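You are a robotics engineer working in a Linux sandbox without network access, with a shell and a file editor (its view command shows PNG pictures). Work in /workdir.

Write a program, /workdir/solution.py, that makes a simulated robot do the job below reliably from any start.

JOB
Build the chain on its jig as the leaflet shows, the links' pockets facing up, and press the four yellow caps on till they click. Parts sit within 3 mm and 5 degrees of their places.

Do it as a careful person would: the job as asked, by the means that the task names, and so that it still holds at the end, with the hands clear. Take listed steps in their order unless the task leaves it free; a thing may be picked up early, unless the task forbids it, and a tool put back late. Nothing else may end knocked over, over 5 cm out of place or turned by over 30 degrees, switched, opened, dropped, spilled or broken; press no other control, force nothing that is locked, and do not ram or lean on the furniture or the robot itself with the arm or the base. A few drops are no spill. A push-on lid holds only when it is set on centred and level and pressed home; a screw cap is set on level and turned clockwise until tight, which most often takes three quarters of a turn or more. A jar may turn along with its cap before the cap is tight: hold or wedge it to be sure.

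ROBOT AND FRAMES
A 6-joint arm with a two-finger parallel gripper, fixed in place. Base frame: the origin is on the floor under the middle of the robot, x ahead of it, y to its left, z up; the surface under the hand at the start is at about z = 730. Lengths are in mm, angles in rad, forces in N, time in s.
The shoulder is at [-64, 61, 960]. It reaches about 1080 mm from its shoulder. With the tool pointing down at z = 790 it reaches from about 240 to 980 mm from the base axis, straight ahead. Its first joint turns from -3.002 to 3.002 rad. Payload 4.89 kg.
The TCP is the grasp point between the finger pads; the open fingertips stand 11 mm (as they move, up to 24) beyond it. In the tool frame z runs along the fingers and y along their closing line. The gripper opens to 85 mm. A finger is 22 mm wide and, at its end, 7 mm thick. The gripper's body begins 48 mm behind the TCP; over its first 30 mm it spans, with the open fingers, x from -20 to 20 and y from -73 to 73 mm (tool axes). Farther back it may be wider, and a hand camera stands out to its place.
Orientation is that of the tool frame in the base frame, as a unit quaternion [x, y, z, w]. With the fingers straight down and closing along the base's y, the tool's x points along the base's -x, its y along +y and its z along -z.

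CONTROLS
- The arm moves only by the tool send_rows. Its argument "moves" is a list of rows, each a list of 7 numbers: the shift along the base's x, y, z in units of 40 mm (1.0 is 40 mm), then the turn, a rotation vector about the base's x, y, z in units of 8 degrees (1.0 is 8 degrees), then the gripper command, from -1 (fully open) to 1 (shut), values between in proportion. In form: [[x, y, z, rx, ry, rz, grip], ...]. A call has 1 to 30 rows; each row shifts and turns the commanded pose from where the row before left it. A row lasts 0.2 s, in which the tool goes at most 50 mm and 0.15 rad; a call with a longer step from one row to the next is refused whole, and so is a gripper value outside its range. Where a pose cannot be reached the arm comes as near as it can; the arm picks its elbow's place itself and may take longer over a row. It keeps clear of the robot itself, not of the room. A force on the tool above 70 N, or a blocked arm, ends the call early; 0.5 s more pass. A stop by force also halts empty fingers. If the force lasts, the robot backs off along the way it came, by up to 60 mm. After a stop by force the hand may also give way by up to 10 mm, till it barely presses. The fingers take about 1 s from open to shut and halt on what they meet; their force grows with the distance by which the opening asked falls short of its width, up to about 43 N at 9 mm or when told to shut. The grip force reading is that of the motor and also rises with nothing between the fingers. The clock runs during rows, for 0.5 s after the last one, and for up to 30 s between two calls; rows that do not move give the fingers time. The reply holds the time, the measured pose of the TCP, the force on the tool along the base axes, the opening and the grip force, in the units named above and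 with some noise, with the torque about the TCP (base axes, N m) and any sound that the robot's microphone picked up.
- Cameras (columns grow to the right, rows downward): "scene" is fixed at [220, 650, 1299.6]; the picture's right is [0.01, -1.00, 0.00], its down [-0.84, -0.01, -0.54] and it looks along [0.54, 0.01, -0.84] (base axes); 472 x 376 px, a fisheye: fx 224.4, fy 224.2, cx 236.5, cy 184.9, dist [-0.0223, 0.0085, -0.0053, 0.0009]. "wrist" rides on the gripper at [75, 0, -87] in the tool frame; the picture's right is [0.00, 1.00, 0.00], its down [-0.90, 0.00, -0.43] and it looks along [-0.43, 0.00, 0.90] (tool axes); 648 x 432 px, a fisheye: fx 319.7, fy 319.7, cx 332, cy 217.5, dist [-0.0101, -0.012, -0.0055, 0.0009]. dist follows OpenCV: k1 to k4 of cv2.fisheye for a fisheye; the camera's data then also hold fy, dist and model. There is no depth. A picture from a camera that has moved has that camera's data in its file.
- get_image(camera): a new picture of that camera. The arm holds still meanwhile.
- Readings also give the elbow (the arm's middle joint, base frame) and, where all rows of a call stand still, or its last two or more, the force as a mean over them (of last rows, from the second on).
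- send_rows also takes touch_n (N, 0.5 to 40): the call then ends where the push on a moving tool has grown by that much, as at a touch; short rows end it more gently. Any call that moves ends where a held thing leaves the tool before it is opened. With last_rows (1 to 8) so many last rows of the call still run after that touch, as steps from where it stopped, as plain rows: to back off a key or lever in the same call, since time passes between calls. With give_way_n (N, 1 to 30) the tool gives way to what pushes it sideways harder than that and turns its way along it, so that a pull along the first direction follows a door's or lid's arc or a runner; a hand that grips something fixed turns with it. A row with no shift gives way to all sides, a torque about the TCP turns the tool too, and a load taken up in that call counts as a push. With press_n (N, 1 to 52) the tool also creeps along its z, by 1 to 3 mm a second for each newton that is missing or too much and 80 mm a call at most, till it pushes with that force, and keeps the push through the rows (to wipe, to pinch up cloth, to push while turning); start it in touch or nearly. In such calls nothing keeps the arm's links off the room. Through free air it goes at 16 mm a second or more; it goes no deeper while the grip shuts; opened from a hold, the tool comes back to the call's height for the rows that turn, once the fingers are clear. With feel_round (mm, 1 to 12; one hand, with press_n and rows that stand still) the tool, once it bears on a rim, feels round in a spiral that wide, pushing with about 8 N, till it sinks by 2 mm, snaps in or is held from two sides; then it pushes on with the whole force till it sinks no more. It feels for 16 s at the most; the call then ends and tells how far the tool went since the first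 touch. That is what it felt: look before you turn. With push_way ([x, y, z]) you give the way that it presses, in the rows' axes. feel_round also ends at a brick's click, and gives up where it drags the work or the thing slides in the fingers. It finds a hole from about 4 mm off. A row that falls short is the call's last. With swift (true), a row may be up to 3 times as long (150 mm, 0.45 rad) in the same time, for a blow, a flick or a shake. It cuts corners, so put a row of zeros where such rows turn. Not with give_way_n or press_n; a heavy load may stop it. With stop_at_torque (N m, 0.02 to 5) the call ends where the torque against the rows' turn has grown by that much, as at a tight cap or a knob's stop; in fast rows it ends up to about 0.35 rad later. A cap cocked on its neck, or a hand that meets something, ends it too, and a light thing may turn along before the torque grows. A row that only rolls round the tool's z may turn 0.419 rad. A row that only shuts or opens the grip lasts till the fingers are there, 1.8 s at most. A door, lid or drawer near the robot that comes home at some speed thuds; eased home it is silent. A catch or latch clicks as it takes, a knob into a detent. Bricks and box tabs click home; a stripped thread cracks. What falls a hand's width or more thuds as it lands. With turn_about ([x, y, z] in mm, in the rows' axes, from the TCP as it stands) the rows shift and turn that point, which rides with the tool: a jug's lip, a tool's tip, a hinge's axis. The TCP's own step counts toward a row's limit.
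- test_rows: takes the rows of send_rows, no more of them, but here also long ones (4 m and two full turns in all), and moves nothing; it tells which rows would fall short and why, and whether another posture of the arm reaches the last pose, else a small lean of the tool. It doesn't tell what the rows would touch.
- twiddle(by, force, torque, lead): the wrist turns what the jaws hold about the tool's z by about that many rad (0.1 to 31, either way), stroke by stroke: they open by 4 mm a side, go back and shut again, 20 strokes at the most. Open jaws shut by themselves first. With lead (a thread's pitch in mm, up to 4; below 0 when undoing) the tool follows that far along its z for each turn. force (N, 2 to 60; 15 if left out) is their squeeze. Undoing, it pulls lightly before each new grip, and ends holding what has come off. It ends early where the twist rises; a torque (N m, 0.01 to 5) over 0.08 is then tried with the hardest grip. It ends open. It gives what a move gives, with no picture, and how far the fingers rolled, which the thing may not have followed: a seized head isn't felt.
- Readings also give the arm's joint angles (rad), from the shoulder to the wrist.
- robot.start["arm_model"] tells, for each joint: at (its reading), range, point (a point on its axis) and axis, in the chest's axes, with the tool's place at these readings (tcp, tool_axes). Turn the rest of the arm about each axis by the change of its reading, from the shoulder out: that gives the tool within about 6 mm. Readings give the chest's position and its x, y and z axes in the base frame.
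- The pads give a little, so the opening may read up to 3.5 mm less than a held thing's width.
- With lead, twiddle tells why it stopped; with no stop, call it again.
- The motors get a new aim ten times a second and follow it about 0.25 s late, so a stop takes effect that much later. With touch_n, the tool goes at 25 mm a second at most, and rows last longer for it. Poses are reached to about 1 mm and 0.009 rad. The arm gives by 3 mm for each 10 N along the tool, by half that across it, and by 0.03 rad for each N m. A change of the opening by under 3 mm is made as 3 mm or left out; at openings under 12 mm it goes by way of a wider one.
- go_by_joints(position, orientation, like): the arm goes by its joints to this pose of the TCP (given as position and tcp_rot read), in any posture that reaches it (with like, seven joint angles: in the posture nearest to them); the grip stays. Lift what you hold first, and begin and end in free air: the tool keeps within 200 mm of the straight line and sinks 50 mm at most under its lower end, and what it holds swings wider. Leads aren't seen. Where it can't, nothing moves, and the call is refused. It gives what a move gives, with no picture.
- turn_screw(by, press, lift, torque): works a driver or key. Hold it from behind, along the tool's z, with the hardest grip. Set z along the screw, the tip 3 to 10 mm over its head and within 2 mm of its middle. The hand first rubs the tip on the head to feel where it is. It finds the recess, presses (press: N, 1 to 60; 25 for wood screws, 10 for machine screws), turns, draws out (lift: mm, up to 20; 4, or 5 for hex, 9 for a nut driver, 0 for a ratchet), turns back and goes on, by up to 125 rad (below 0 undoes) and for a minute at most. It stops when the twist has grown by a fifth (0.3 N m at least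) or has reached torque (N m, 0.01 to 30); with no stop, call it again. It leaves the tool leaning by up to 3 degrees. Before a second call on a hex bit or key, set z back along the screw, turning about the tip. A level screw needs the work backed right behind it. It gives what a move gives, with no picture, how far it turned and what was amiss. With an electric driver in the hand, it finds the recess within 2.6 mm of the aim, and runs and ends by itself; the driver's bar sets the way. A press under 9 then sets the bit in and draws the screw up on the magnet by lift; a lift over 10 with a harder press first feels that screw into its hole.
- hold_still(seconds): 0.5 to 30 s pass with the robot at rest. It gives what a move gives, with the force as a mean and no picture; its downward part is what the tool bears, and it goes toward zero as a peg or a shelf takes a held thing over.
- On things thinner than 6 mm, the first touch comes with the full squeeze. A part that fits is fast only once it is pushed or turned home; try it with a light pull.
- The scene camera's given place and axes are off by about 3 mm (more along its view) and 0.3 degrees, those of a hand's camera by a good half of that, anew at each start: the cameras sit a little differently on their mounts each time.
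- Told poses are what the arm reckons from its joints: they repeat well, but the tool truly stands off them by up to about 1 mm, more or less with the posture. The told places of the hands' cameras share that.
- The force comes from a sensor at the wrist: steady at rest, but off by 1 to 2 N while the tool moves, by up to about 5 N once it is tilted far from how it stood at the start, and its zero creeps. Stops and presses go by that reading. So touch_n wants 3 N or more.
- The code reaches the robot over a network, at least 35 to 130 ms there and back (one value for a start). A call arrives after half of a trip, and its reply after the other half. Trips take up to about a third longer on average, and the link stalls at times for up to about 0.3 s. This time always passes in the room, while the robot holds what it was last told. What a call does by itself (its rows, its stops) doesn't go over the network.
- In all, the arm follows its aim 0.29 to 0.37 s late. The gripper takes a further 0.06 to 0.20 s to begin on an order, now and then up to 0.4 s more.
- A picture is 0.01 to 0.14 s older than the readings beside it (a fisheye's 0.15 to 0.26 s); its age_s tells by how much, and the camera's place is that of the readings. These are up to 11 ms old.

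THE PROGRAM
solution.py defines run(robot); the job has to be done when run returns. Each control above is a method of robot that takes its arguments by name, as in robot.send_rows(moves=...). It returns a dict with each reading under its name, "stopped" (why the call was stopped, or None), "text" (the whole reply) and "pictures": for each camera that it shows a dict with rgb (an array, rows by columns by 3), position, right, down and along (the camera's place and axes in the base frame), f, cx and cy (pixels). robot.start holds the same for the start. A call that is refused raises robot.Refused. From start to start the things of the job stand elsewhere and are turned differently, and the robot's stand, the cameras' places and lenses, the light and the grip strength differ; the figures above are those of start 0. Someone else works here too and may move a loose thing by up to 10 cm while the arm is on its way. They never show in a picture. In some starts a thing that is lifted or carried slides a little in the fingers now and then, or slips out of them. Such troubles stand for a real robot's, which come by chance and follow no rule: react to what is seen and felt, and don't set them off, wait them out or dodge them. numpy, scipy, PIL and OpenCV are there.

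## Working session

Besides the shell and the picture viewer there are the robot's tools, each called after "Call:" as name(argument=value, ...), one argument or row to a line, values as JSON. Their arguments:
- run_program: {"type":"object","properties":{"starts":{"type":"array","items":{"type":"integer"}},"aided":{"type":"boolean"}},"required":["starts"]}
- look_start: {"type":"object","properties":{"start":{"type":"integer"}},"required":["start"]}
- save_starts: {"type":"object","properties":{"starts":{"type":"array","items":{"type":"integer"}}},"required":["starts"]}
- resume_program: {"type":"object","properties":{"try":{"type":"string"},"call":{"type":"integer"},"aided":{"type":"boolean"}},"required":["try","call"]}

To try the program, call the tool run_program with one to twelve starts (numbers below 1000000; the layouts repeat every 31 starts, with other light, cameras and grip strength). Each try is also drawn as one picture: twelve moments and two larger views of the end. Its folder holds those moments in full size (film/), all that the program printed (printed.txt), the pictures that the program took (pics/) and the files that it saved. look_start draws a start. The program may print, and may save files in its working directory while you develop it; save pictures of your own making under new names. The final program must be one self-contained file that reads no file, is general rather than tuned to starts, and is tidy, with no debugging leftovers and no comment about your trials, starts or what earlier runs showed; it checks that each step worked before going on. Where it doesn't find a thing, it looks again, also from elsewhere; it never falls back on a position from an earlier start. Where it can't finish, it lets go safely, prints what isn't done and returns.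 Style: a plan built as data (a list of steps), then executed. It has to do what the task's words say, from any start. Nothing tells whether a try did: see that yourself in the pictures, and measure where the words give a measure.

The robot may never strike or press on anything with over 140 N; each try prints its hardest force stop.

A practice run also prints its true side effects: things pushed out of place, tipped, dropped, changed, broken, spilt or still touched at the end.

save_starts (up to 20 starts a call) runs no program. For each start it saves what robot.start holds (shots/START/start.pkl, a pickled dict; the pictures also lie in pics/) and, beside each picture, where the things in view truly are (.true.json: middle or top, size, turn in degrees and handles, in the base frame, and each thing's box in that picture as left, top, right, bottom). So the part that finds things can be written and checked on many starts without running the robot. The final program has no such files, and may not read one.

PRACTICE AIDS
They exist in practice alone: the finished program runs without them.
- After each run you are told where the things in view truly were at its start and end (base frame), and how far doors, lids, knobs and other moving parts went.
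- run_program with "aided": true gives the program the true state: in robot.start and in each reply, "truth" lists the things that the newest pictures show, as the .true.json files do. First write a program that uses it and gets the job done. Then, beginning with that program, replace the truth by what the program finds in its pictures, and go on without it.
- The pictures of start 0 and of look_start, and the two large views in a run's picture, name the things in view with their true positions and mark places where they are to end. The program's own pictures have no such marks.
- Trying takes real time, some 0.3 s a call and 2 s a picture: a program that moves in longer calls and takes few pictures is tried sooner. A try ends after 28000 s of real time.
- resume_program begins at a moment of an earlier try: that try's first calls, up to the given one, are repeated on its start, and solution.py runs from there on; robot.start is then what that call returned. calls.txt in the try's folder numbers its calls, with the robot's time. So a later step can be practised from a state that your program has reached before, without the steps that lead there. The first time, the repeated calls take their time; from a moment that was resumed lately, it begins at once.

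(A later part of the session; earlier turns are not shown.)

Call:
run_program(
  starts=[4,7,16,18,21,26],
  aided=true,
)

```text
start 4: the program ran to its end; ended at 1415 s after 683 calls; force stops 0; side effects: none; picture: runs/014_start4/film.png
truly, at the start (base frame, mm): chain pin middle [339.0, 664.0, 775.0], turned -45.0 degrees; chain pin middle [300.0, 703.0, 775.0], turned -45.0 degrees; chain pin middle [621.0, 381.0, 775.0], turned -45.0 degrees; chain pin middle [660.0, 342.0, 775.0], turned -45.0 degrees; blue link middle [379.0, 877.0, 750.0], turned -42.0 degrees; blue link middle [866.0, 393.0, 750.0], turned -48.0 degrees; blue link middle [480.0, 789.0, 750.0], turned 53.0 degrees; blue link middle [708.0, 605.0, 750.0], turned 17.0 degrees; red link middle [250.0, 879.0, 746.0], turned 152.0 degrees; bronze roller middle [371.0, 499.0, 738.0], turned 165.0 degrees; bronze roller middle [612.0, 286.0, 738.0], turned 70.0 degrees; pin cap middle [873.0, 460.0, 749.0], turned -6.0 degrees; pin cap middle [800.0, 351.0, 749.0], turned -9.0 degrees; pin cap middle [431.0, 752.0, 749.0], turned -138.0 degrees; pin cap middle [608.0, 651.0, 749.0], turned 166.0 degrees
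truly, at the end (base frame, mm): blue link middle [450.0, 589.0, 806.0], turned -135.0 degrees; blue link middle [547.0, 493.0, 806.0], turned -135.0 degrees; blue link middle [547.0, 492.0, 774.0], turned -135.0 degrees; blue link middle [450.0, 589.0, 774.0], turned -135.0 degrees; red link middle [499.0, 540.0, 790.0], turned 45.0 degrees; bronze roller middle [426.0, 613.0, 790.0], turned 76.0 degrees; bronze roller middle [571.0, 469.0, 790.0], turned 4.0 degrees; pin cap middle [523.0, 516.0, 821.0], turned -155.0 degrees; pin cap middle [475.0, 565.0, 821.0], turned -68.0 degrees; pin cap middle [426.0, 613.0, 821.0], turned 116.0 degrees; pin cap middle [571.0, 469.0, 821.0], turned 62.0 degrees; chain jig middle [498.0, 540.0, 754.0], turned -45.0 degrees; chain kit board middle [565.0, 608.0, 740.0], turned -45.0 degrees; leaflet middle [752.0, 795.0, 863.0], turned -45.0 degrees
pin 1 into its socket: injected drop
pin 2 into its socket: injected drop
pin 3 into its socket: injected drop
red link onto pins 2 and 3: injected drop
cap onto pin 1: injected drop

start 7: the program ran to its end; ended at 2380 s after 803 calls; force stops 0; side effects: none; picture: runs/014_start7/film.png
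truly, at the start (base frame, mm): chain pin middle [339.0, 593.0, 775.0], turned -45.0 degrees; chain pin middle [300.0, 632.0, 775.0], turned -45.0 degrees; chain pin middle [621.0, 311.0, 775.0], turned -45.0 degrees; chain pin middle [660.0, 272.0, 775.0], turned -45.0 degrees; blue link middle [467.0, 772.0, 750.0], turned -90.0 degrees; blue link middle [752.0, 342.0, 750.0], turned -45.0 degrees; blue link middle [551.0, 562.0, 750.0], turned 133.0 degrees; blue link middle [771.0, 468.0, 750.0], turned -103.0 degrees; red link middle [356.0, 703.0, 750.0], turned -138.0 degrees; bronze roller middle [212.0, 765.0, 744.0], turned -151.0 degrees; bronze roller middle [755.0, 149.0, 745.0], turned -142.0 degrees; pin cap middle [844.0, 426.0, 749.0], turned 93.0 degrees; pin cap middle [695.0, 518.0, 749.0], turned -133.0 degrees; pin cap middle [704.0, 372.0, 749.0], turned 56.0 degrees
truly, at the end (base frame, mm): chain pin middle [425.0, 542.0, 791.0], turned 104.0 degrees; chain pin middle [579.0, 390.0, 790.0], turned 152.0 degrees; chain pin middle [473.0, 494.0, 791.0], turned -105.0 degrees; chain pin middle [515.0, 452.0, 791.0], turned -121.0 degrees; blue link middle [467.0, 772.0, 750.0], turned -90.0 degrees; blue link middle [752.0, 342.0, 750.0], turned -45.0 degrees; blue link middle [449.0, 518.0, 774.0], turned 45.0 degrees; blue link middle [541.0, 426.0, 788.0], turned 45.0 degrees; red link middle [356.0, 703.0, 750.0], turned -138.0 degrees; bronze roller middle [212.0, 765.0, 744.0], turned -151.0 degrees; bronze roller middle [755.0, 149.0, 745.0], turned -142.0 degrees; pin cap middle [888.0, 316.0, 749.0], turned 75.0 degrees; pin cap middle [844.0, 426.0, 749.0], turned 93.0 degrees; pin cap middle [695.0, 518.0, 749.0], turned -133.0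 degrees; pin cap middle [704.0, 372.0, 749.0], turned 56.0 degrees; chain kit board middle [565.0, 537.0, 740.0], turned -45.0 degrees
pin 1 into its socket: injected drop
pin 4 into its socket: injected drop
pin 4 into its socket: the pin slipped out of the fingers
lower blue link onto pins 1 and 2: the fingers missed the blue link
lower blue link onto pins 3 and 4: the blue link does not go into its place
lower blue link onto pins 3 and 4: the blue link does not go into its place
lower blue link onto pins 3 and 4: the blue link does not go into its place
lower blue link onto pins 3 and 4: the blue link is not in its place (lower blue link onto pins 3 and 4)
lower blue link onto pins 3 and 4: the pin is not in its place (pin 3 into its socket)
pin 3 into its socket: the pin is not in its place (pin 4 into its socket)
pin 3 into its socket: no pin can be seen and reached
pin 3 into its socket: no pin can be seen and reached
pin 3 into its socket: no pin can be seen and reached
pin 3 into its socket: no pin can be seen and reached
pin 3 into its socket: no pin can be seen and reached
pin 3 into its socket: no pin can be seen and reached
pin 3 into its socket: no pin can be seen and reached
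pin 3 into its socket: no pin can be seen and reached
pin 3 into its socket: no pin can be seen and reached
pin 3 into its socket: no pin can be seen and reached
pin 3 into its socket: no pin can be seen and reached
pin 3 into its socket: no pin can be seen and reached
pin 3 into its socket: no pin can be seen and reached
Stopped: too many tries at: pin 3 into its socket
Not done: pin 3 into its socket
Not done: pin 4 into its socket
Not done: lower blue link onto pins 3 and 4
Not done: roller onto pin 1
Not done: roller onto pin 4
Not done: red link onto pins 2 and 3
Not done: upper blue link onto pins 1 and 2
Not done: upper blue link onto pins 3 and 4
Not done: cap onto pin 1
Not done: cap onto pin 2
Not done: cap onto pin 3
Not done: cap onto pin 4

start 16: the program ran to its end; ended at 1527 s after 649 calls; force stops 0; side effects: none; picture: runs/014_start16/film.png
truly, at the start (base frame, mm): chain pin middle [268.0, 664.0, 775.0], turned -45.0 degrees; chain pin middle [229.0, 703.0, 775.0], turned -45.0 degrees; chain pin middle [551.0, 381.0, 775.0], turned -45.0 degrees; chain pin middle [590.0, 342.0, 775.0], turned -45.0 degrees; blue link middle [201.0, 899.0, 745.0], turned -54.0 degrees; blue link middle [682.0, 413.0, 750.0], turned -45.0 degrees; blue link middle [349.0, 745.0, 750.0], turned -45.0 degrees; blue link middle [631.0, 623.0, 750.0], turned 45.0 degrees; red link middle [307.0, 851.0, 750.0], turned -41.0 degrees; bronze roller middle [235.0, 643.0, 750.0], turned -154.0 degrees; bronze roller middle [648.0, 202.0, 738.0], turned -56.0 degrees; pin cap middle [774.0, 365.0, 749.0], turned 138.0 degrees; pin cap middle [848.0, 381.0, 737.0], turned -39.0 degrees; pin cap middle [509.0, 672.0, 749.0], turned 78.0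 degrees; pin cap middle [416.0, 714.0, 749.0], turned 168.0 degrees; chain jig middle [427.0, 540.0, 754.0], turned -45.0 degrees
truly, at the end (base frame, mm): chain pin middle [499.0, 469.0, 791.0], turned 94.0 degrees; chain pin middle [450.0, 517.0, 791.0], turned -150.0 degrees; chain pin middle [355.0, 613.0, 791.0], turned -90.0 degrees; chain pin middle [403.0, 565.0, 791.0], turned -105.0 degrees; blue link middle [201.0, 899.0, 745.0], turned -54.0 degrees; blue link middle [682.0, 413.0, 750.0], turned -45.0 degrees; blue link middle [379.0, 589.0, 774.0], turned -135.0 degrees; blue link middle [475.0, 493.0, 774.0], turned 46.0 degrees; red link middle [307.0, 851.0, 750.0], turned -41.0 degrees; bronze roller middle [355.0, 613.0, 790.0], turned 116.0 degrees; bronze roller middle [273.0, 268.0, 738.0], turned 176.0 degrees; pin cap middle [774.0, 365.0, 749.0], turned 138.0 degrees; pin cap middle [848.0, 381.0, 737.0], turned -39.0 degrees; pin cap middle [509.0, 672.0, 749.0], turned 78.0 degrees; pin cap middle [416.0, 714.0, 749.0], turned 168.0 degrees; chain kit board middle [494.0, 608.0, 740.0], turned -45.0 degrees
pin 1 into its socket: injected drop
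pin 4 into its socket: injected drop
roller onto pin 4: injected drop
roller onto pin 4: no roller can be seen and reached
roller onto pin 4: no roller can be seen and reached
roller onto pin 4: no roller can be seen and reached
roller onto pin 4: no roller can be seen and reached
roller onto pin 4: no roller can be seen and reached
roller onto pin 4: no roller can be seen and reached
roller onto pin 4: no roller can be seen and reached
roller onto pin 4: no roller can be seen and reached
roller onto pin 4: no roller can be seen and reached
roller onto pin 4: no roller can be seen and reached
roller onto pin 4: no roller can be seen and reached
roller onto pin 4: no roller can be seen and reached
roller onto pin 4: no roller can be seen and reached
roller onto pin 4: no roller can be seen and reached
Stopped: too many tries at: roller onto pin 4
Not done: roller onto pin 4
Not done: red link onto pins 2 and 3
Not done: upper blue link onto pins 1 and 2
Not done: upper blue link onto pins 3 and 4
Not done: cap onto pin 1
Not done: cap onto pin 2
Not done: cap onto pin 3
Not done: cap onto pin 4

start 18: the program ran to its end; ended at 1572 s after 741 calls; force stops 0; side effects: none; picture: runs/014_start18/film.png
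truly, at the start (base frame, mm): chain pin middle [586.0, 275.0, 775.0], turned -45.0 degrees; chain pin middle [625.0, 236.0, 775.0], turned -45.0 degrees; blue link middle [247.0, 735.0, 750.0], turned 70.0 degrees; blue link middle [788.0, 367.0, 750.0], turned 44.0 degrees; blue link middle [361.0, 600.0, 750.0], turned 139.0 degrees; blue link middle [633.0, 545.0, 750.0], turned -178.0 degrees; red link middle [292.0, 794.0, 750.0], turned -131.0 degrees; bronze roller middle [303.0, 442.0, 738.0], turned 125.0 degrees; bronze roller middle [736.0, 192.0, 750.0], turned -92.0 degrees; pin cap middle [813.0, 198.0, 737.0], turned -57.0 degrees; pin cap middle [473.0, 688.0, 749.0], turned 89.0 degrees; pin cap middle [558.0, 576.0, 749.0], turned 57.0 degrees
truly, at the end (base frame, mm): blue link middle [414.0, 483.0, 806.0], turned 45.0 degrees; blue link middle [511.0, 387.0, 806.0], turned -135.0 degrees; blue link middle [511.0, 387.0, 774.0], turned 45.0 degrees; blue link middle [414.0, 483.0, 774.0], turned 45.0 degrees; red link middle [463.0, 435.0, 790.0], turned 45.0 degrees; bronze roller middle [390.0, 507.0, 790.0], turned 34.0 degrees; bronze roller middle [535.0, 363.0, 790.0], turned 30.0 degrees; pin cap middle [487.0, 411.0, 821.0], turned 148.0 degrees; pin cap middle [535.0, 362.0, 821.0], turned -60.0 degrees; pin cap middle [439.0, 459.0, 821.0], turned -2.0 degrees; pin cap middle [390.0, 507.0, 821.0], turned -30.0 degrees; chain jig middle [462.0, 434.0, 754.0], turned -45.0 degrees; chain kit board middle [530.0, 502.0, 740.0], turned -45.0 degrees; leaflet middle [717.0, 689.0, 863.0], turned -45.0 degrees
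pin 1 into its socket: injected drop
pin 2 into its socket: injected drop
pin 2 into its socket: the pin can't be made out in the fingers
lower blue link onto pins 1 and 2: the fingers met something on their way to the blue link
roller onto pin 4: injected drop
roller onto pin 4: the roller does not go into its place
upper blue link onto pins 1 and 2: injected drop
upper blue link onto pins 3 and 4: injected drop

start 21: the program ran to its end; ended at 2291 s after 1066 calls; force stops 0; side effects: none; picture: runs/014_start21/film.png
truly, at the start (base frame, mm): chain pin middle [303.0, 558.0, 775.0], turned -45.0 degrees; chain pin middle [264.0, 597.0, 775.0], turned -45.0 degrees; blue link middle [394.0, 711.0, 750.0], turned -47.0 degrees; blue link middle [880.0, 270.0, 747.0], turned -18.0 degrees; blue link middle [565.0, 504.0, 750.0], turned 94.0 degrees; blue link middle [655.0, 319.0, 750.0], turned -27.0 degrees; red link middle [242.0, 760.0, 750.0], turned -124.0 degrees; bronze roller middle [305.0, 479.0, 738.0], turned -28.0 degrees; bronze roller middle [629.0, 145.0, 738.0], turned -155.0 degrees; pin cap middle [818.0, 301.0, 749.0], turned -145.0 degrees; pin cap middle [645.0, 540.0, 749.0], turned 104.0 degrees; chain jig middle [462.0, 434.0, 754.0], turned -45.0 degrees
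truly, at the end (base frame, mm): blue link middle [414.0, 483.0, 806.0], turned -135.0 degrees; blue link middle [414.0, 483.0, 774.0], turned 45.0 degrees; bronze roller middle [390.0, 507.0, 790.0], turned -136.0 degrees; pin cap middle [406.0, 689.0, 749.0], turned -62.0 degrees; chain kit board middle [529.0, 502.0, 740.0], turned -45.0 degrees; chain jig middle [462.0, 434.0, 754.0], turned -45.0 degrees; leaflet middle [717.0, 689.0, 863.0], turned -45.0 degrees
pin 1 into its socket: injected drop
lower blue link onto pins 3 and 4: the blue link does not go into its place
upper blue link onto pins 3 and 4: injected drop
cap onto pin 1: injected drop
cap onto pin 1: the cap does not go into its place
cap onto pin 1: the cap does not go into its place
cap onto pin 1: the cap does not go into its place
cap onto pin 1: the cap does not go into its place
cap onto pin 1: the cap does not go into its place
cap onto pin 1: the cap does not go into its place
cap onto pin 1: the cap does not go into its place
cap onto pin 1: the cap does not go into its place
cap onto pin 1: the cap does not go into its place
cap onto pin 1: the cap does not go into its place
cap onto pin 1: the cap does not go into its place
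cap onto pin 1: the cap does not go into its place
cap onto pin 1: the cap does not go into its place
cap onto pin 1: the cap does not go into its place
Stopped: too many tries at: cap onto pin 1
Not done: cap onto pin 1
Not done: cap onto pin 2
Not done: cap onto pin 3
Not done: cap onto pin 4

start 26: the program ran to its end; ended at 2216 s after 893 calls; force stops 0; side effects: none; picture: runs/014_start26/film.png
truly, at the start (base frame, mm): chain pin middle [339.0, 664.0, 775.0], turned -45.0 degrees; chain pin middle [300.0, 703.0, 775.0], turned -45.0 degrees; chain pin middle [622.0, 381.0, 775.0], turned -45.0 degrees; chain pin middle [660.0, 342.0, 775.0], turned -45.0 degrees; blue link middle [264.0, 870.0, 750.0], turned 134.0 degrees; blue link middle [820.0, 444.0, 750.0], turned 51.0 degrees; blue link middle [502.0, 727.0, 750.0], turned -19.0 degrees; blue link middle [694.0, 629.0, 750.0], turned 36.0 degrees; red link middle [420.0, 826.0, 750.0], turned 118.0 degrees; bronze roller middle [202.0, 684.0, 738.0], turned -152.0 degrees; bronze roller middle [555.0, 376.0, 744.0], turned -158.0 degrees; pin cap middle [839.0, 494.0, 749.0], turned 30.0 degrees; pin cap middle [875.0, 375.0, 749.0], turned -159.0 degrees; pin cap middle [728.0, 460.0, 749.0], turned -22.0 degrees; chain jig middle [498.0, 540.0, 754.0], turned -45.0 degrees
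truly, at the end (base frame, mm): chain pin middle [426.0, 613.0, 791.0], turned -175.0 degrees; chain pin middle [474.0, 565.0, 791.0], turned -151.0 degrees; blue link middle [264.0, 870.0, 750.0], turned 134.0 degrees; blue link middle [820.0, 444.0, 750.0], turned 51.0 degrees; blue link middle [499.0, 739.0, 750.0], turned -130.0 degrees; blue link middle [694.0, 629.0, 750.0], turned 36.0 degrees; red link middle [420.0, 826.0, 750.0], turned 118.0 degrees; bronze roller middle [202.0, 684.0, 738.0], turned -152.0 degrees; chain kit board middle [565.0, 607.0, 740.0], turned -45.0 degrees; chain jig middle [498.0, 540.0, 754.0], turned -45.0 degrees; leaflet middle [766.0, 791.0, 863.0], turned -45.0 degrees
pin 2 into its socket: injected drop
pin 4 into its socket: injected drop
lower blue link onto pins 1 and 2: the blue link does not go into its place
lower blue link onto pins 1 and 2: the blue link does not go into its place
lower blue link onto pins 1 and 2: the blue link does not go into its place
lower blue link onto pins 1 and 2: the blue link does not go into its place
lower blue link onto pins 1 and 2: the blue link does not go into its place
lower blue link onto pins 1 and 2: the blue link does not go into its place
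lower blue link onto pins 1 and 2: the blue link does not go into its place
lower blue link onto pins 1 and 2: the blue link does not go into its place
lower blue link onto pins 1 and 2: the blue link does not go into its place
lower blue link onto pins 1 and 2: the blue link does not go into its place
lower blue link onto pins 1 and 2: the blue link does not go into its place
lower blue link onto pins 1 and 2: the blue link does not go into its place
lower blue link onto pins 1 and 2: the blue link does not go into its place
lower blue link onto pins 1 and 2: the blue link does not go into its place
lower blue link onto pins 1 and 2: the blue link does not go into its place
Stopped: too many tries at: lower blue link onto pins 1 and 2
Not done: lower blue link onto pins 1 and 2
Not done: lower blue link onto pins 3 and 4
Not done: roller onto pin 1
Not done: roller onto pin 4
Not done: red link onto pins 2 and 3
Not done: upper blue link onto pins 1 and 2
Not done: upper blue link onto pins 3 and 4
Not done: cap onto pin 1
Not done: cap onto pin 2
Not done: cap onto pin 3
Not done: cap onto pin 4
```

```bash
cd /workdir; head -2 runs/014_start26/log.txt; awk '/lower blue link onto pins 1 and 2/{f=1} f' runs/014_start26/log.txt | sed -n 9,50p | sed "s/mean force: //" | cut -c1-330
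```

```text
cwd /workdir/runs/014_start26
      c1 t1 n2 d[0. 0. 0.]  -> [ 351.   296.4 1072.4] w85.1 F[0.0, -0.1, 0.0] mean force: [0.03, -0.01, 0.02]
      c198 t451 n5 d[ 35.4 -57.7  -8.3]  -> [-129.2  134.3   87.4] w85.1 F[0.1, 0.3, 0.1] 
      c199 t452 n2 d[0. 0. 0.]  -> [-129.2  134.1   87.3] w46.1 F[-0.1, 0.4, 0.1] [-0.05, 0.36, 0.04]
      c200 t455 n2 d[  0.7   0.3 -51.2] {'touch_n': 8} -> [-129.1  135.5   36.6] w46.1 F[0.1, -0.4, 0.3] 
      c201 t456 n2 d[ 0. -1.  0.]  -> [-128.   135.5   36.7] w46.1 F[0.1, 0.0, 0.2] 
      c202 t457 n2 d[-1.  0. -1.]  -> [-129.   134.2   35.5] w46.1 F[0.4, 0.0, 0.7] 
      c203 t458 n2 d[0. 0. 1.]  -> [-129.   133.8   36.5] w46.1 F[0.2, 0.3, 0.7] 
      c204 t459 n2 d[1. 1. 0.]  -> [-128.8  135.5   36.6] w46.1 F[0.2, 0.1, 0.5] 
      c205 t462 n1 d[ -0.5  -0.4 -35.5] {'touch_n': 6} -> [-129.   135.2    0.5] w46.1 F[0.2, 0.0, 1.0] 
      c206 t463 n2 d[0. 0. 0.]  -> [-128.9  135.1    0.7] w31.7 F[-0.1, -0.1, 2.0] [0.07, -0.02, 1.1]
  = pick [ 0.4  0.  16.5] pitch -0.0 roll 0.0
      c207 t468 n22 d[ -2.1 -86.5 100.8]  -> [-68.1  72.4 102. ] w31.7 F[0.4, 0.6, -0.9] 
      c208 pic v052
  = inspect sup 0.81 [ 0.3 -0.1 17. ] pitch 0.2 roll 0.0 TRUE [ 0.1  0.9 17. ] T0
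      c209 t470 n3 d[-53.7 -52.    0. ]  -> [-69.   -2.1 102.5] w31.7 F[0.4, 0.0, -0.8] 
      c210 t472 n1 d[ -0.3  -0.1 -15.5] {'touch_n': 8} -> [-70.1  -2.1  86.7] w31.7 F[0.4, 0.0, -0.5] 
      c211 t473 n2 d[ 0. -1.  0.]  -> [-68.9  -2.8  86.3] w31.7 F[0.4, -0.3, -0.5] 
      c212 t474 n2 d[0. 1. 1.]  -> [-70.3  -2.4  87.7] w31.7 F[0.3, -0.2, -0.9] 
      c213 t475 n2 d[ 1. -1. -1.]  -> [-68.1  -2.   86. ] w31.7 F[0.2, -0.2, -1.0] 
      c214 t476 n2 d[-1.  1.  1.]  -> [-70.   -2.2  87.2] w31.7 F[0.3, 0.0, -1.1] 
      c215 t477 n2 d[  0.    0.  -65.2] {'touch_n': 6} -> [-69.7  -1.8  82.1] w31.7 F[0.1, 0.2, 1.0] stopped in row 1: TOUCH
      c216 t479 n5 d[53.2 52.1 19.9]  -> [-69.1  72.3 101.5] w31.7 F[0.0, 0.7, -0.9] 
      c217 pic v053
  = inspect sup 0.83 [ 0.2 -0.1 17.2] pitch 0.3 roll 0.0 TRUE [ 0.4  1.  16.5] T1
      c218 t481 n3 d[-52.9 -52.5   0.7]  -> [-69.   -2.3 102.6] w31.7 F[0.1, 0.2, -0.5] 
      c219 t482 n1 d[ -0.1   0.2 -15.4] {'touch_n': 8} -> [-68.9  -2.1  87.4] w31.7 F[0.2, -0.1, -0.5] 
      c220 t483 n2 d[0. 0. 0.]  -> [-69.   -2.2  87. ] w31.7 F[0.3, 0.1, -0.7] 
      c221 t485 n2 d[  0.    0.  -64.8] {'touch_n': 6} -> [-68.7  -1.6  82.4] w31.7 F[0.0, 0.2, 0.6] stopped in row 1: TOUCH
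      c222 t502 n3 d[0. 0. 0.] {'press_n': 10, 'feel_round': 3} -> [-68.9   0.3  82. ] w31.7 F[-0.4, 0.3, 7.1] [0.16, -0.11, 6.97] the tool went since the first touch: [1.7, 1.5, 0.2]
      c223 t504 n5 d[51.1 51.3 20.2]  -> [-69.5  72.2  98.7] w31.7 F[-0.2, -0.4, -1.1] 
      c224 pic v054
  = inspect sup 0.83 [ 0.2 -0.1 17.2] pitch 0.5 roll 0.1 TRUE [ 0.7  0.4 16.7] T1
      c225 t506 n3 d[-52.6 -52.8   3.5]  -> [-69.1  -2.1 102.2] w31.7 F[0.1, 0.2, -0.7] 
      c226 t507 n1 d[ -0.2  -0.2 -15. ] {'touch_n': 8} -> [-69.1  -2.5  87.8] w31.7 F[0.4, 0.0, -0.3] 
      c227 t508 n2 d[ 0.  0. -1.]  -> [-69.   -2.5  86.3] w31.7 F[0.4, 0.3, -0.8] 
      c228 t509 n2 d[0. 0. 1.]  -> [-68.9  -2.6  86.8] w31.7 F[0.3, -0.1, -0.9] 
      c229 t510 n2 d[0. 0. 0.]  -> [-69.   -2.5  87.2] w31.7 F[0.4, 0.3, -1.3] 
      c230 t511 n2 d[0. 0. 0.]  -> [-69.   -2.5  87.2] w31.7 F[0.3, 0.3, -1.4] 
      c231 t512 n2 d[  0.   0. -65.] {'touch_n': 6} -> [-68.6  -1.9  82.1] w31.7 F[0.1, -0.4, 0.6] stopped in row 1: TOUCH
      c232 t530 n3 d[0. 0. 0.] {'press_n': 10, 'feel_round': 3} -> [-69.7   0.6  82.1] w31.7 F[-0.1, 0.3, 7.7] [0.23, -0.07, 6.98] the tool went since the first touch: [1.2, 2.1, 0.1]
>> lower blue link onto pins 1 and 2: the blue link does not go into its place
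      c233 t532 n8 d[ 49.5 148.   20.1]  -> [-139.9  139.3   98.2] w31.7 F[0.4, 0.2, -1.0] 
      c234 t537 n3 d[  0.7   0.4 -97. ] {'touch_n': 4} -> [-139.2  140.2    2. ] w31.7 F[0.2, 0.0, -0.6] 
```

```bash
cd /workdir && awk '/cap onto pin 1: injected/{f=1} f' runs/014_start21/log.txt | grep -v 'pic v' | sed -n 18,58p | sed "s/mean force: //" | cut -c1-330; echo; awk '/lower blue link onto pins 3 and 4/{f=1} f' runs/014_start7/log.txt | grep  'inspect\|TOUCH\|feel\|>>\|let_go\|in_place\|measure' | head -50 | sed "s/mean force: //" | cut -c1-300
```

```text
      c447 t850 n6 d[ 48.  -47.3  -6.3]  -> [ 55.6 203.5  88.2] w84.8 F[0.5, 0.9, 1.7] 
      c448 t852 n2 d[0. 0. 0.]  -> [ 55.4 203.5  88.2] w32.3 F[0.9, 0.8, 2.0] [0.55, 0.83, 1.82]
      c449 t854 n2 d[ -0.2   0.8 -51.3] {'touch_n': 8} -> [ 54.2 204.   36.4] w32.3 F[0.2, 0.8, 2.0] 
      c450 t855 n2 d[0. 0. 0.]  -> [ 54.2 204.   36.5] w32.3 F[0.3, 0.5, 1.5] 
      c451 t857 n1 d[  0.3  -0.4 -34.6] {'touch_n': 6} -> [ 55.3 204.1   1.8] w32.3 F[0.5, 0.6, 0.9] 
      c452 t859 n2 d[0. 0. 0.]  -> [ 55.3 204.1   1.9] w17.2 F[0.7, 0.7, 1.2] [0.59, 0.54, 1.07]
  = pick [ 0.3  0.  18.8] pitch 0.0 roll -0.0
      c453 t863 n18 d[-202.2   19.9  100.9]  -> [-101.8   74.6  103.4] w17.2 F[0.4, 0.7, 1.3] 
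  = inspect sup 0.76 [ 0.   0.1 19.5] pitch 0.3 roll -0.0 TRUE [ 0.5 -0.1 19.4] T0
      c455 t865 n3 d[-52.9 -52.7   0.1]  -> [-102.1   -0.4  103. ] w17.2 F[0.9, 0.3, 1.7] 
      c456 t866 n1 d[  0.4   0.  -14.5] {'touch_n': 8} -> [-102.1   -0.2   89.6] w17.2 F[0.3, 0.8, 3.4] 
      c457 t867 n2 d[ 0.  0. -1.]  -> [-102.1   -0.2   89.5] w17.2 F[0.2, 0.6, 4.6] 
      c458 t868 n2 d[ 0.  0. -1.]  -> [-102.1   -0.1   89.4] w17.2 F[0.4, 1.0, 6.9] 
      c459 t869 n2 d[ 0.  0. -1.]  -> [-102.1    0.1   89.4] w17.2 F[0.1, 0.5, 9.0] 
      c460 t870 n2 d[ 0.  0. -1.]  -> [-102.1    0.5   89.2] w17.2 F[-0.4, 0.4, 11.2] 
      c461 t871 n1 d[  0.    0.  -17.7] {'touch_n': 6} -> [-102.1    0.1   88.1] w17.2 F[-0.1, 0.6, 1.7] heard: snap stopped in row 1: TOUCH
      c462 t873 n5 d[53.1 52.7 15.4]  -> [-101.4   74.4  104. ] w17.2 F[0.2, -0.2, 1.0] 
  = inspect sup 0.79 [-0.2  0.1 18.8] pitch 0.7 roll -0.0 TRUE [ 0.7  0.2 18. ] T1
      c464 t875 n3 d[-53.1 -52.3  -1.2]  -> [-102.1    0.1  102.7] w17.2 F[0.7, 0.7, 1.4] 
      c465 t876 n1 d[ -0.1  -0.3 -14.9] {'touch_n': 8} -> [-102.1    0.5   88.5] w17.2 F[0.3, 0.5, 1.7] 
      c466 t877 n2 d[ 0.  0. -1.]  -> [-102.1    0.3   87.2] w17.2 F[0.2, 1.1, 1.8] 
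      c467 t878 n2 d[0. 0. 1.]  -> [-102.1    0.3   87.2] w17.2 F[0.4, 1.0, 1.5] 
      c468 t879 n2 d[0. 0. 1.]  -> [-102.2    0.5   88.3] w17.2 F[0.1, 0.7, 1.5] 
      c469 t880 n2 d[ 0. -1.  0.]  -> [-101.7   -0.5   89.3] w17.2 F[0.4, 0.5, 1.1] 
      c470 t881 n1 d[  0.    0.  -18.5] {'touch_n': 6} -> [-101.7   -0.4   87.2] w17.2 F[0.4, 0.9, 2.3] stopped in row 1: TOUCH
      c471 t898 n3 d[0. 0. 0.] {'press_n': 10, 'feel_round': 3} -> [-104.     1.7   87. ] w17.6 F[-0.3, -1.4, 9.2] [0.8, 0.7, 9.29] the tool went since the first touch: [-0.6, 2.8, -0.1]
      c472 t900 n5 d[53.3 50.2 15.8]  -> [-102.3   74.3   99. ] w17.6 F[0.2, 1.3, 1.0] 
  = inspect sup 0.84 [-0.4 -0.  18.8] pitch 0.8 roll -0.0 TRUE [ 0.5 -0.5 18. ] T0
      c474 t902 n3 d[-52.4 -52.6   3.8]  -> [-101.9    0.5  103.4] w17.6 F[0.1, 0.8, 1.3] 
      c475 t903 n1 d[ -0.5  -0.2 -15.6] {'touch_n': 8} -> [-102.5   -0.5   87.9] w17.6 F[0.2, 0.7, 1.0] 
      c476 t904 n2 d[1. 0. 0.]  -> [-101.7    0.1   88.2] w17.6 F[-0.1, 0.9, 1.3] 
      c477 t905 n1 d[  0.    0.  -17.4] {'touch_n': 6} -> [-101.8    1.    87. ] w17.6 F[0.0, 0.5, 1.0] stopped in row 1: TOUCH
      c478 t922 n3 d[0. 0. 0.] {'press_n': 10, 'feel_round': 3} -> [-99.9  -0.4  86.7] w17.6 F[0.2, 3.5, 10.3] [0.31, 0.84, 9.3] the tool went since the first touch: [0.3, -2.1, 0.0]
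>> cap onto pin 1: the cap does not go into its place
      c479 t925 n8 d[ 14.5 184.3  16.1]  -> [-219.7  139.    99.9] w17.6 F[0.6, 0.3, 0.7] 
      c480 t930 n3 d[  0.4   1.  -98.1] {'touch_n': 4} -> [-220.1  140.4    1.6] w17.6 F[1.1, 0.9, 1.5] 
  let_go cap[-219.9  140.3  -17.2]T0
      c481 t931 n2 d[0. 0. 0.]  -> [-220.1  140.4    1.7] w31.2 F[0.9, 1.0, 1.8] [0.93, 1.05, 1.71]
      c482 t932 n2 d[ 0.3 -0.2 35. ]  -> [-219.8  140.1   35.9] w31.2 F[0.8, 0.6, 0.8] 
      c483 t933 n3 d[ 0.   0.  64.4]  -> [-219.7  140.1  101. ] w31.2 F[0.7, 0.7, 0.7] 
      c484 t935 n2 d[0. 0. 0.]  -> [-219.7  140.6  100.7] w85.3 F[0.3, 0.1, 1.0] [0.47, 0.42, 1.01]

  measure blue link[194.8 192.2 -16. ]T0
  = measure True blue link[193.7 192.4 -16. ]T0
  = inspect sup 0.84 [-0.4  0.2 17.9] pitch 0.5 roll 0.0 TRUE [-0.2  0.5 17.7] T0
      c284 t640 n2 d[  0.    0.  -64.9] {'touch_n': 6} -> [65.3 -0.7 83.1] w31.7 F[-0.5, 0.7, -0.7] stopped in row 1: TOUCH
  = inspect sup 0.84 [-0.5  0.2 17.9] pitch 0.9 roll -0.0 TRUE [-0.5  0.2 17.2] T0
      c289 t646 n2 d[  0.   0. -65.] {'touch_n': 6} -> [65.5  0.  83. ] w31.7 F[-0.9, 1.0, -0.8] stopped in row 1: TOUCH
      c290 t664 n3 d[0. 0. 0.] {'press_n': 10, 'feel_round': 3} -> [65.4  2.5 82.8] w31.7 F[-1.4, -0.2, 7.7] [-0.79, 0.67, 6.62] the tool went since the first touch: [1.4, 1.3, 0.2]
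  = inspect sup 0.84 [-0.5  0.2 18. ] pitch 1.2 roll -0.0 TRUE [-0.5  0.1 18.1] T1
      c297 t673 n2 d[  0.    0.  -65.3] {'touch_n': 6} -> [65.2  0.  82.9] w31.7 F[-0.7, 1.4, 0.2] stopped in row 1: TOUCH
      c298 t690 n3 d[0. 0. 0.] {'press_n': 10, 'feel_round': 3} -> [65.6  3.4 83. ] w31.7 F[-1.7, 0.0, 8.0] [-0.76, 0.74, 6.52] the tool went since the first touch: [2.3, 2.0, 0.2]
>> lower blue link onto pins 3 and 4: the blue link does not go into its place
  let_go blue link[-120.2  139.5  -16. ]T0
  = in_place True pin34 n1 off [-0.3  0.8  0. ] sup 0.76 tint 0.00
  = in_place True pin102 n1 off [1.  0.8 0.1] sup 0.84 tint 0.00
  = in_place True blue link-68 n1 off [-1.3  0.5 -0.5] sup 0.77 tint 0.95
  measure blue link[-118.6  139.9  -16. ]T0
  = measure True blue link[-119.5  139.9  -16. ]T0
  = inspect sup 0.84 [-0.1  0.2 18.2] pitch 0.4 roll -0.0 TRUE [ 0.1 -0.1 17.5] T0
      c327 t758 n2 d[  0.    0.  -65.2] {'touch_n': 6} -> [65.6  0.3 83.3] w31.7 F[-1.0, 0.7, 0.8] stopped in row 1: TOUCH
  = inspect sup 0.85 [-0.1  0.2 18.3] pitch 0.9 roll -0.0 TRUE [-0.1  0.1 17.9] T0
      c336 t769 n2 d[  0.    0.  -64.8] {'touch_n': 6} -> [65.8  0.8 83.1] w31.7 F[-0.8, 0.9, 0.5] stopped in row 1: TOUCH
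      c337 t786 n3 d[0. 0. 0.] {'press_n': 10, 'feel_round': 3} -> [65.1  2.  83.1] w31.7 F[-1.3, 0.1, 6.5] [-0.69, 0.66, 6.35] the tool went since the first touch: [1.0, 2.0, 0.2]
  = inspect sup 0.84 [-0.1  0.2 18.3] pitch 1.1 roll -0.0 TRUE [ 0.5 -0.6 17.5] T1
      c346 t797 n2 d[  0.    0.  -64.9] {'touch_n': 6} -> [66.  -0.2 83.4] w31.7 F[-1.2, 1.4, -0.9] stopped in row 1: TOUCH
      c347 t814 n3 d[0. 0. 0.] {'press_n': 10, 'feel_round': 3} -> [65.8  3.1 83.3] w31.7 F[-1.8, 0.1, 6.0] [-0.67, 0.46, 6.28] the tool went since the first touch: [1.8, 2.0, 0.3]
>> lower blue link onto pins 3 and 4: the blue link does not go into its place
  let_go blue link[-120.   140.   -16.4]T0
  = in_place True pin34 n1 off [-0.   0.7  0. ] sup 0.65 tint 0.00
  = in_place True pin102 n1 off [0.9 0.8 0.1] sup 0.82 tint 0.00
  = in_place True blue link-68 n1 off [-1.   0.2 -0.6] sup 0.79 tint 0.96
  measure blue link[-118.5  140.4  -16. ]T0
  = measure True blue link[-119.3  140.3  -16. ]T0
  = inspect sup 0.84 [-0.4  0.2 17.2] pitch 0.5 roll 0.0 TRUE [-0.4  0.4 16.6] T0
      c379 t885 n2 d[  0.    0.  -64.8] {'touch_n': 6} -> [65.1  0.  82. ] w31.7 F[-0.2, 0.8, 0.3] stopped in row 1: TOUCH
  = inspect sup 0.84 [-0.4  0.2 17.4] pitch 0.8 roll -0.0 TRUE [ 0.1 -0.2 16.6] T1
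      c385 t893 n2 d[  0.    0.  -64.6] {'touch_n': 6} -> [65.6  0.4 82.5] w31.7 F[-0.3, 1.3, -0.6] stopped in row 1: TOUCH
      c386 t910 n3 d[0. 0. 0.] {'press_n': 10, 'feel_round': 3} -> [65.5  3.9 82.2] w31.7 F[-1.1, 0.5, 7.3] [-0.42, 0.71, 6.26] the tool went since the first touch: [1.9, 2.0, 0.2]
  = inspect sup 0.84 [-0.4  0.2 17.4] pitch 1.3 roll -0.0 TRUE [ 0.   0.3 16.7] T1
      c395 t921 n2 d[  0.   0. -65.] {'touch_n': 6} -> [65.6 -0.4 82.3] w31.7 F[-0.1, 0.8, -1.1] stopped in row 1: TOUCH
      c396 t939 n3 d[0. 0. 0.] {'press_n': 10, 'feel_round': 3} -> [64.8  3.3 82.3] w31.7 F[-1.2, 0.2, 7.6] [-0.3, 0.41, 6.33] the tool went since the first touch: [1.8, 2.0, 0.2]
>> lower blue link onto pins 3 and 4: the blue link does not go into its place
  let_go blue link[-119.7  139.5  -16.1]T0
  = in_place True pin34 n1 off [0.1 0.7 0. ] sup 0.68 tint 0.00
  = in_place True pin102 n1 off [1.  0.9 0.1] sup 0.81 tint 0.00
  = in_place True blue link-68 n1 off [-1.   0.3 -0.6] sup 0.76 tint 0.96
  measure blue link[-118.3  139.7  -16. ]T0
  = measure True blue link[-119.3  139.6  -16. ]T0
  = inspect sup 0.84 [-0.6  0.2 17.2] pitch 0.3 roll 0.0 TRUE [-0.5  0.1 17.3] T0
      c433 t1017 n2 d[  0.   0. -64.] {'touch_n': 6} -> [65.8 -0.3 82.3] w31.7 F[-0.2, 0.3, 1.2] stopped in row 1: TOUCH
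  = inspect sup 0.84 [-0.6  0.2 17.3] pitch 0.6 roll 0.0 TRUE [ 0.2  0.4 17.5] T0
```

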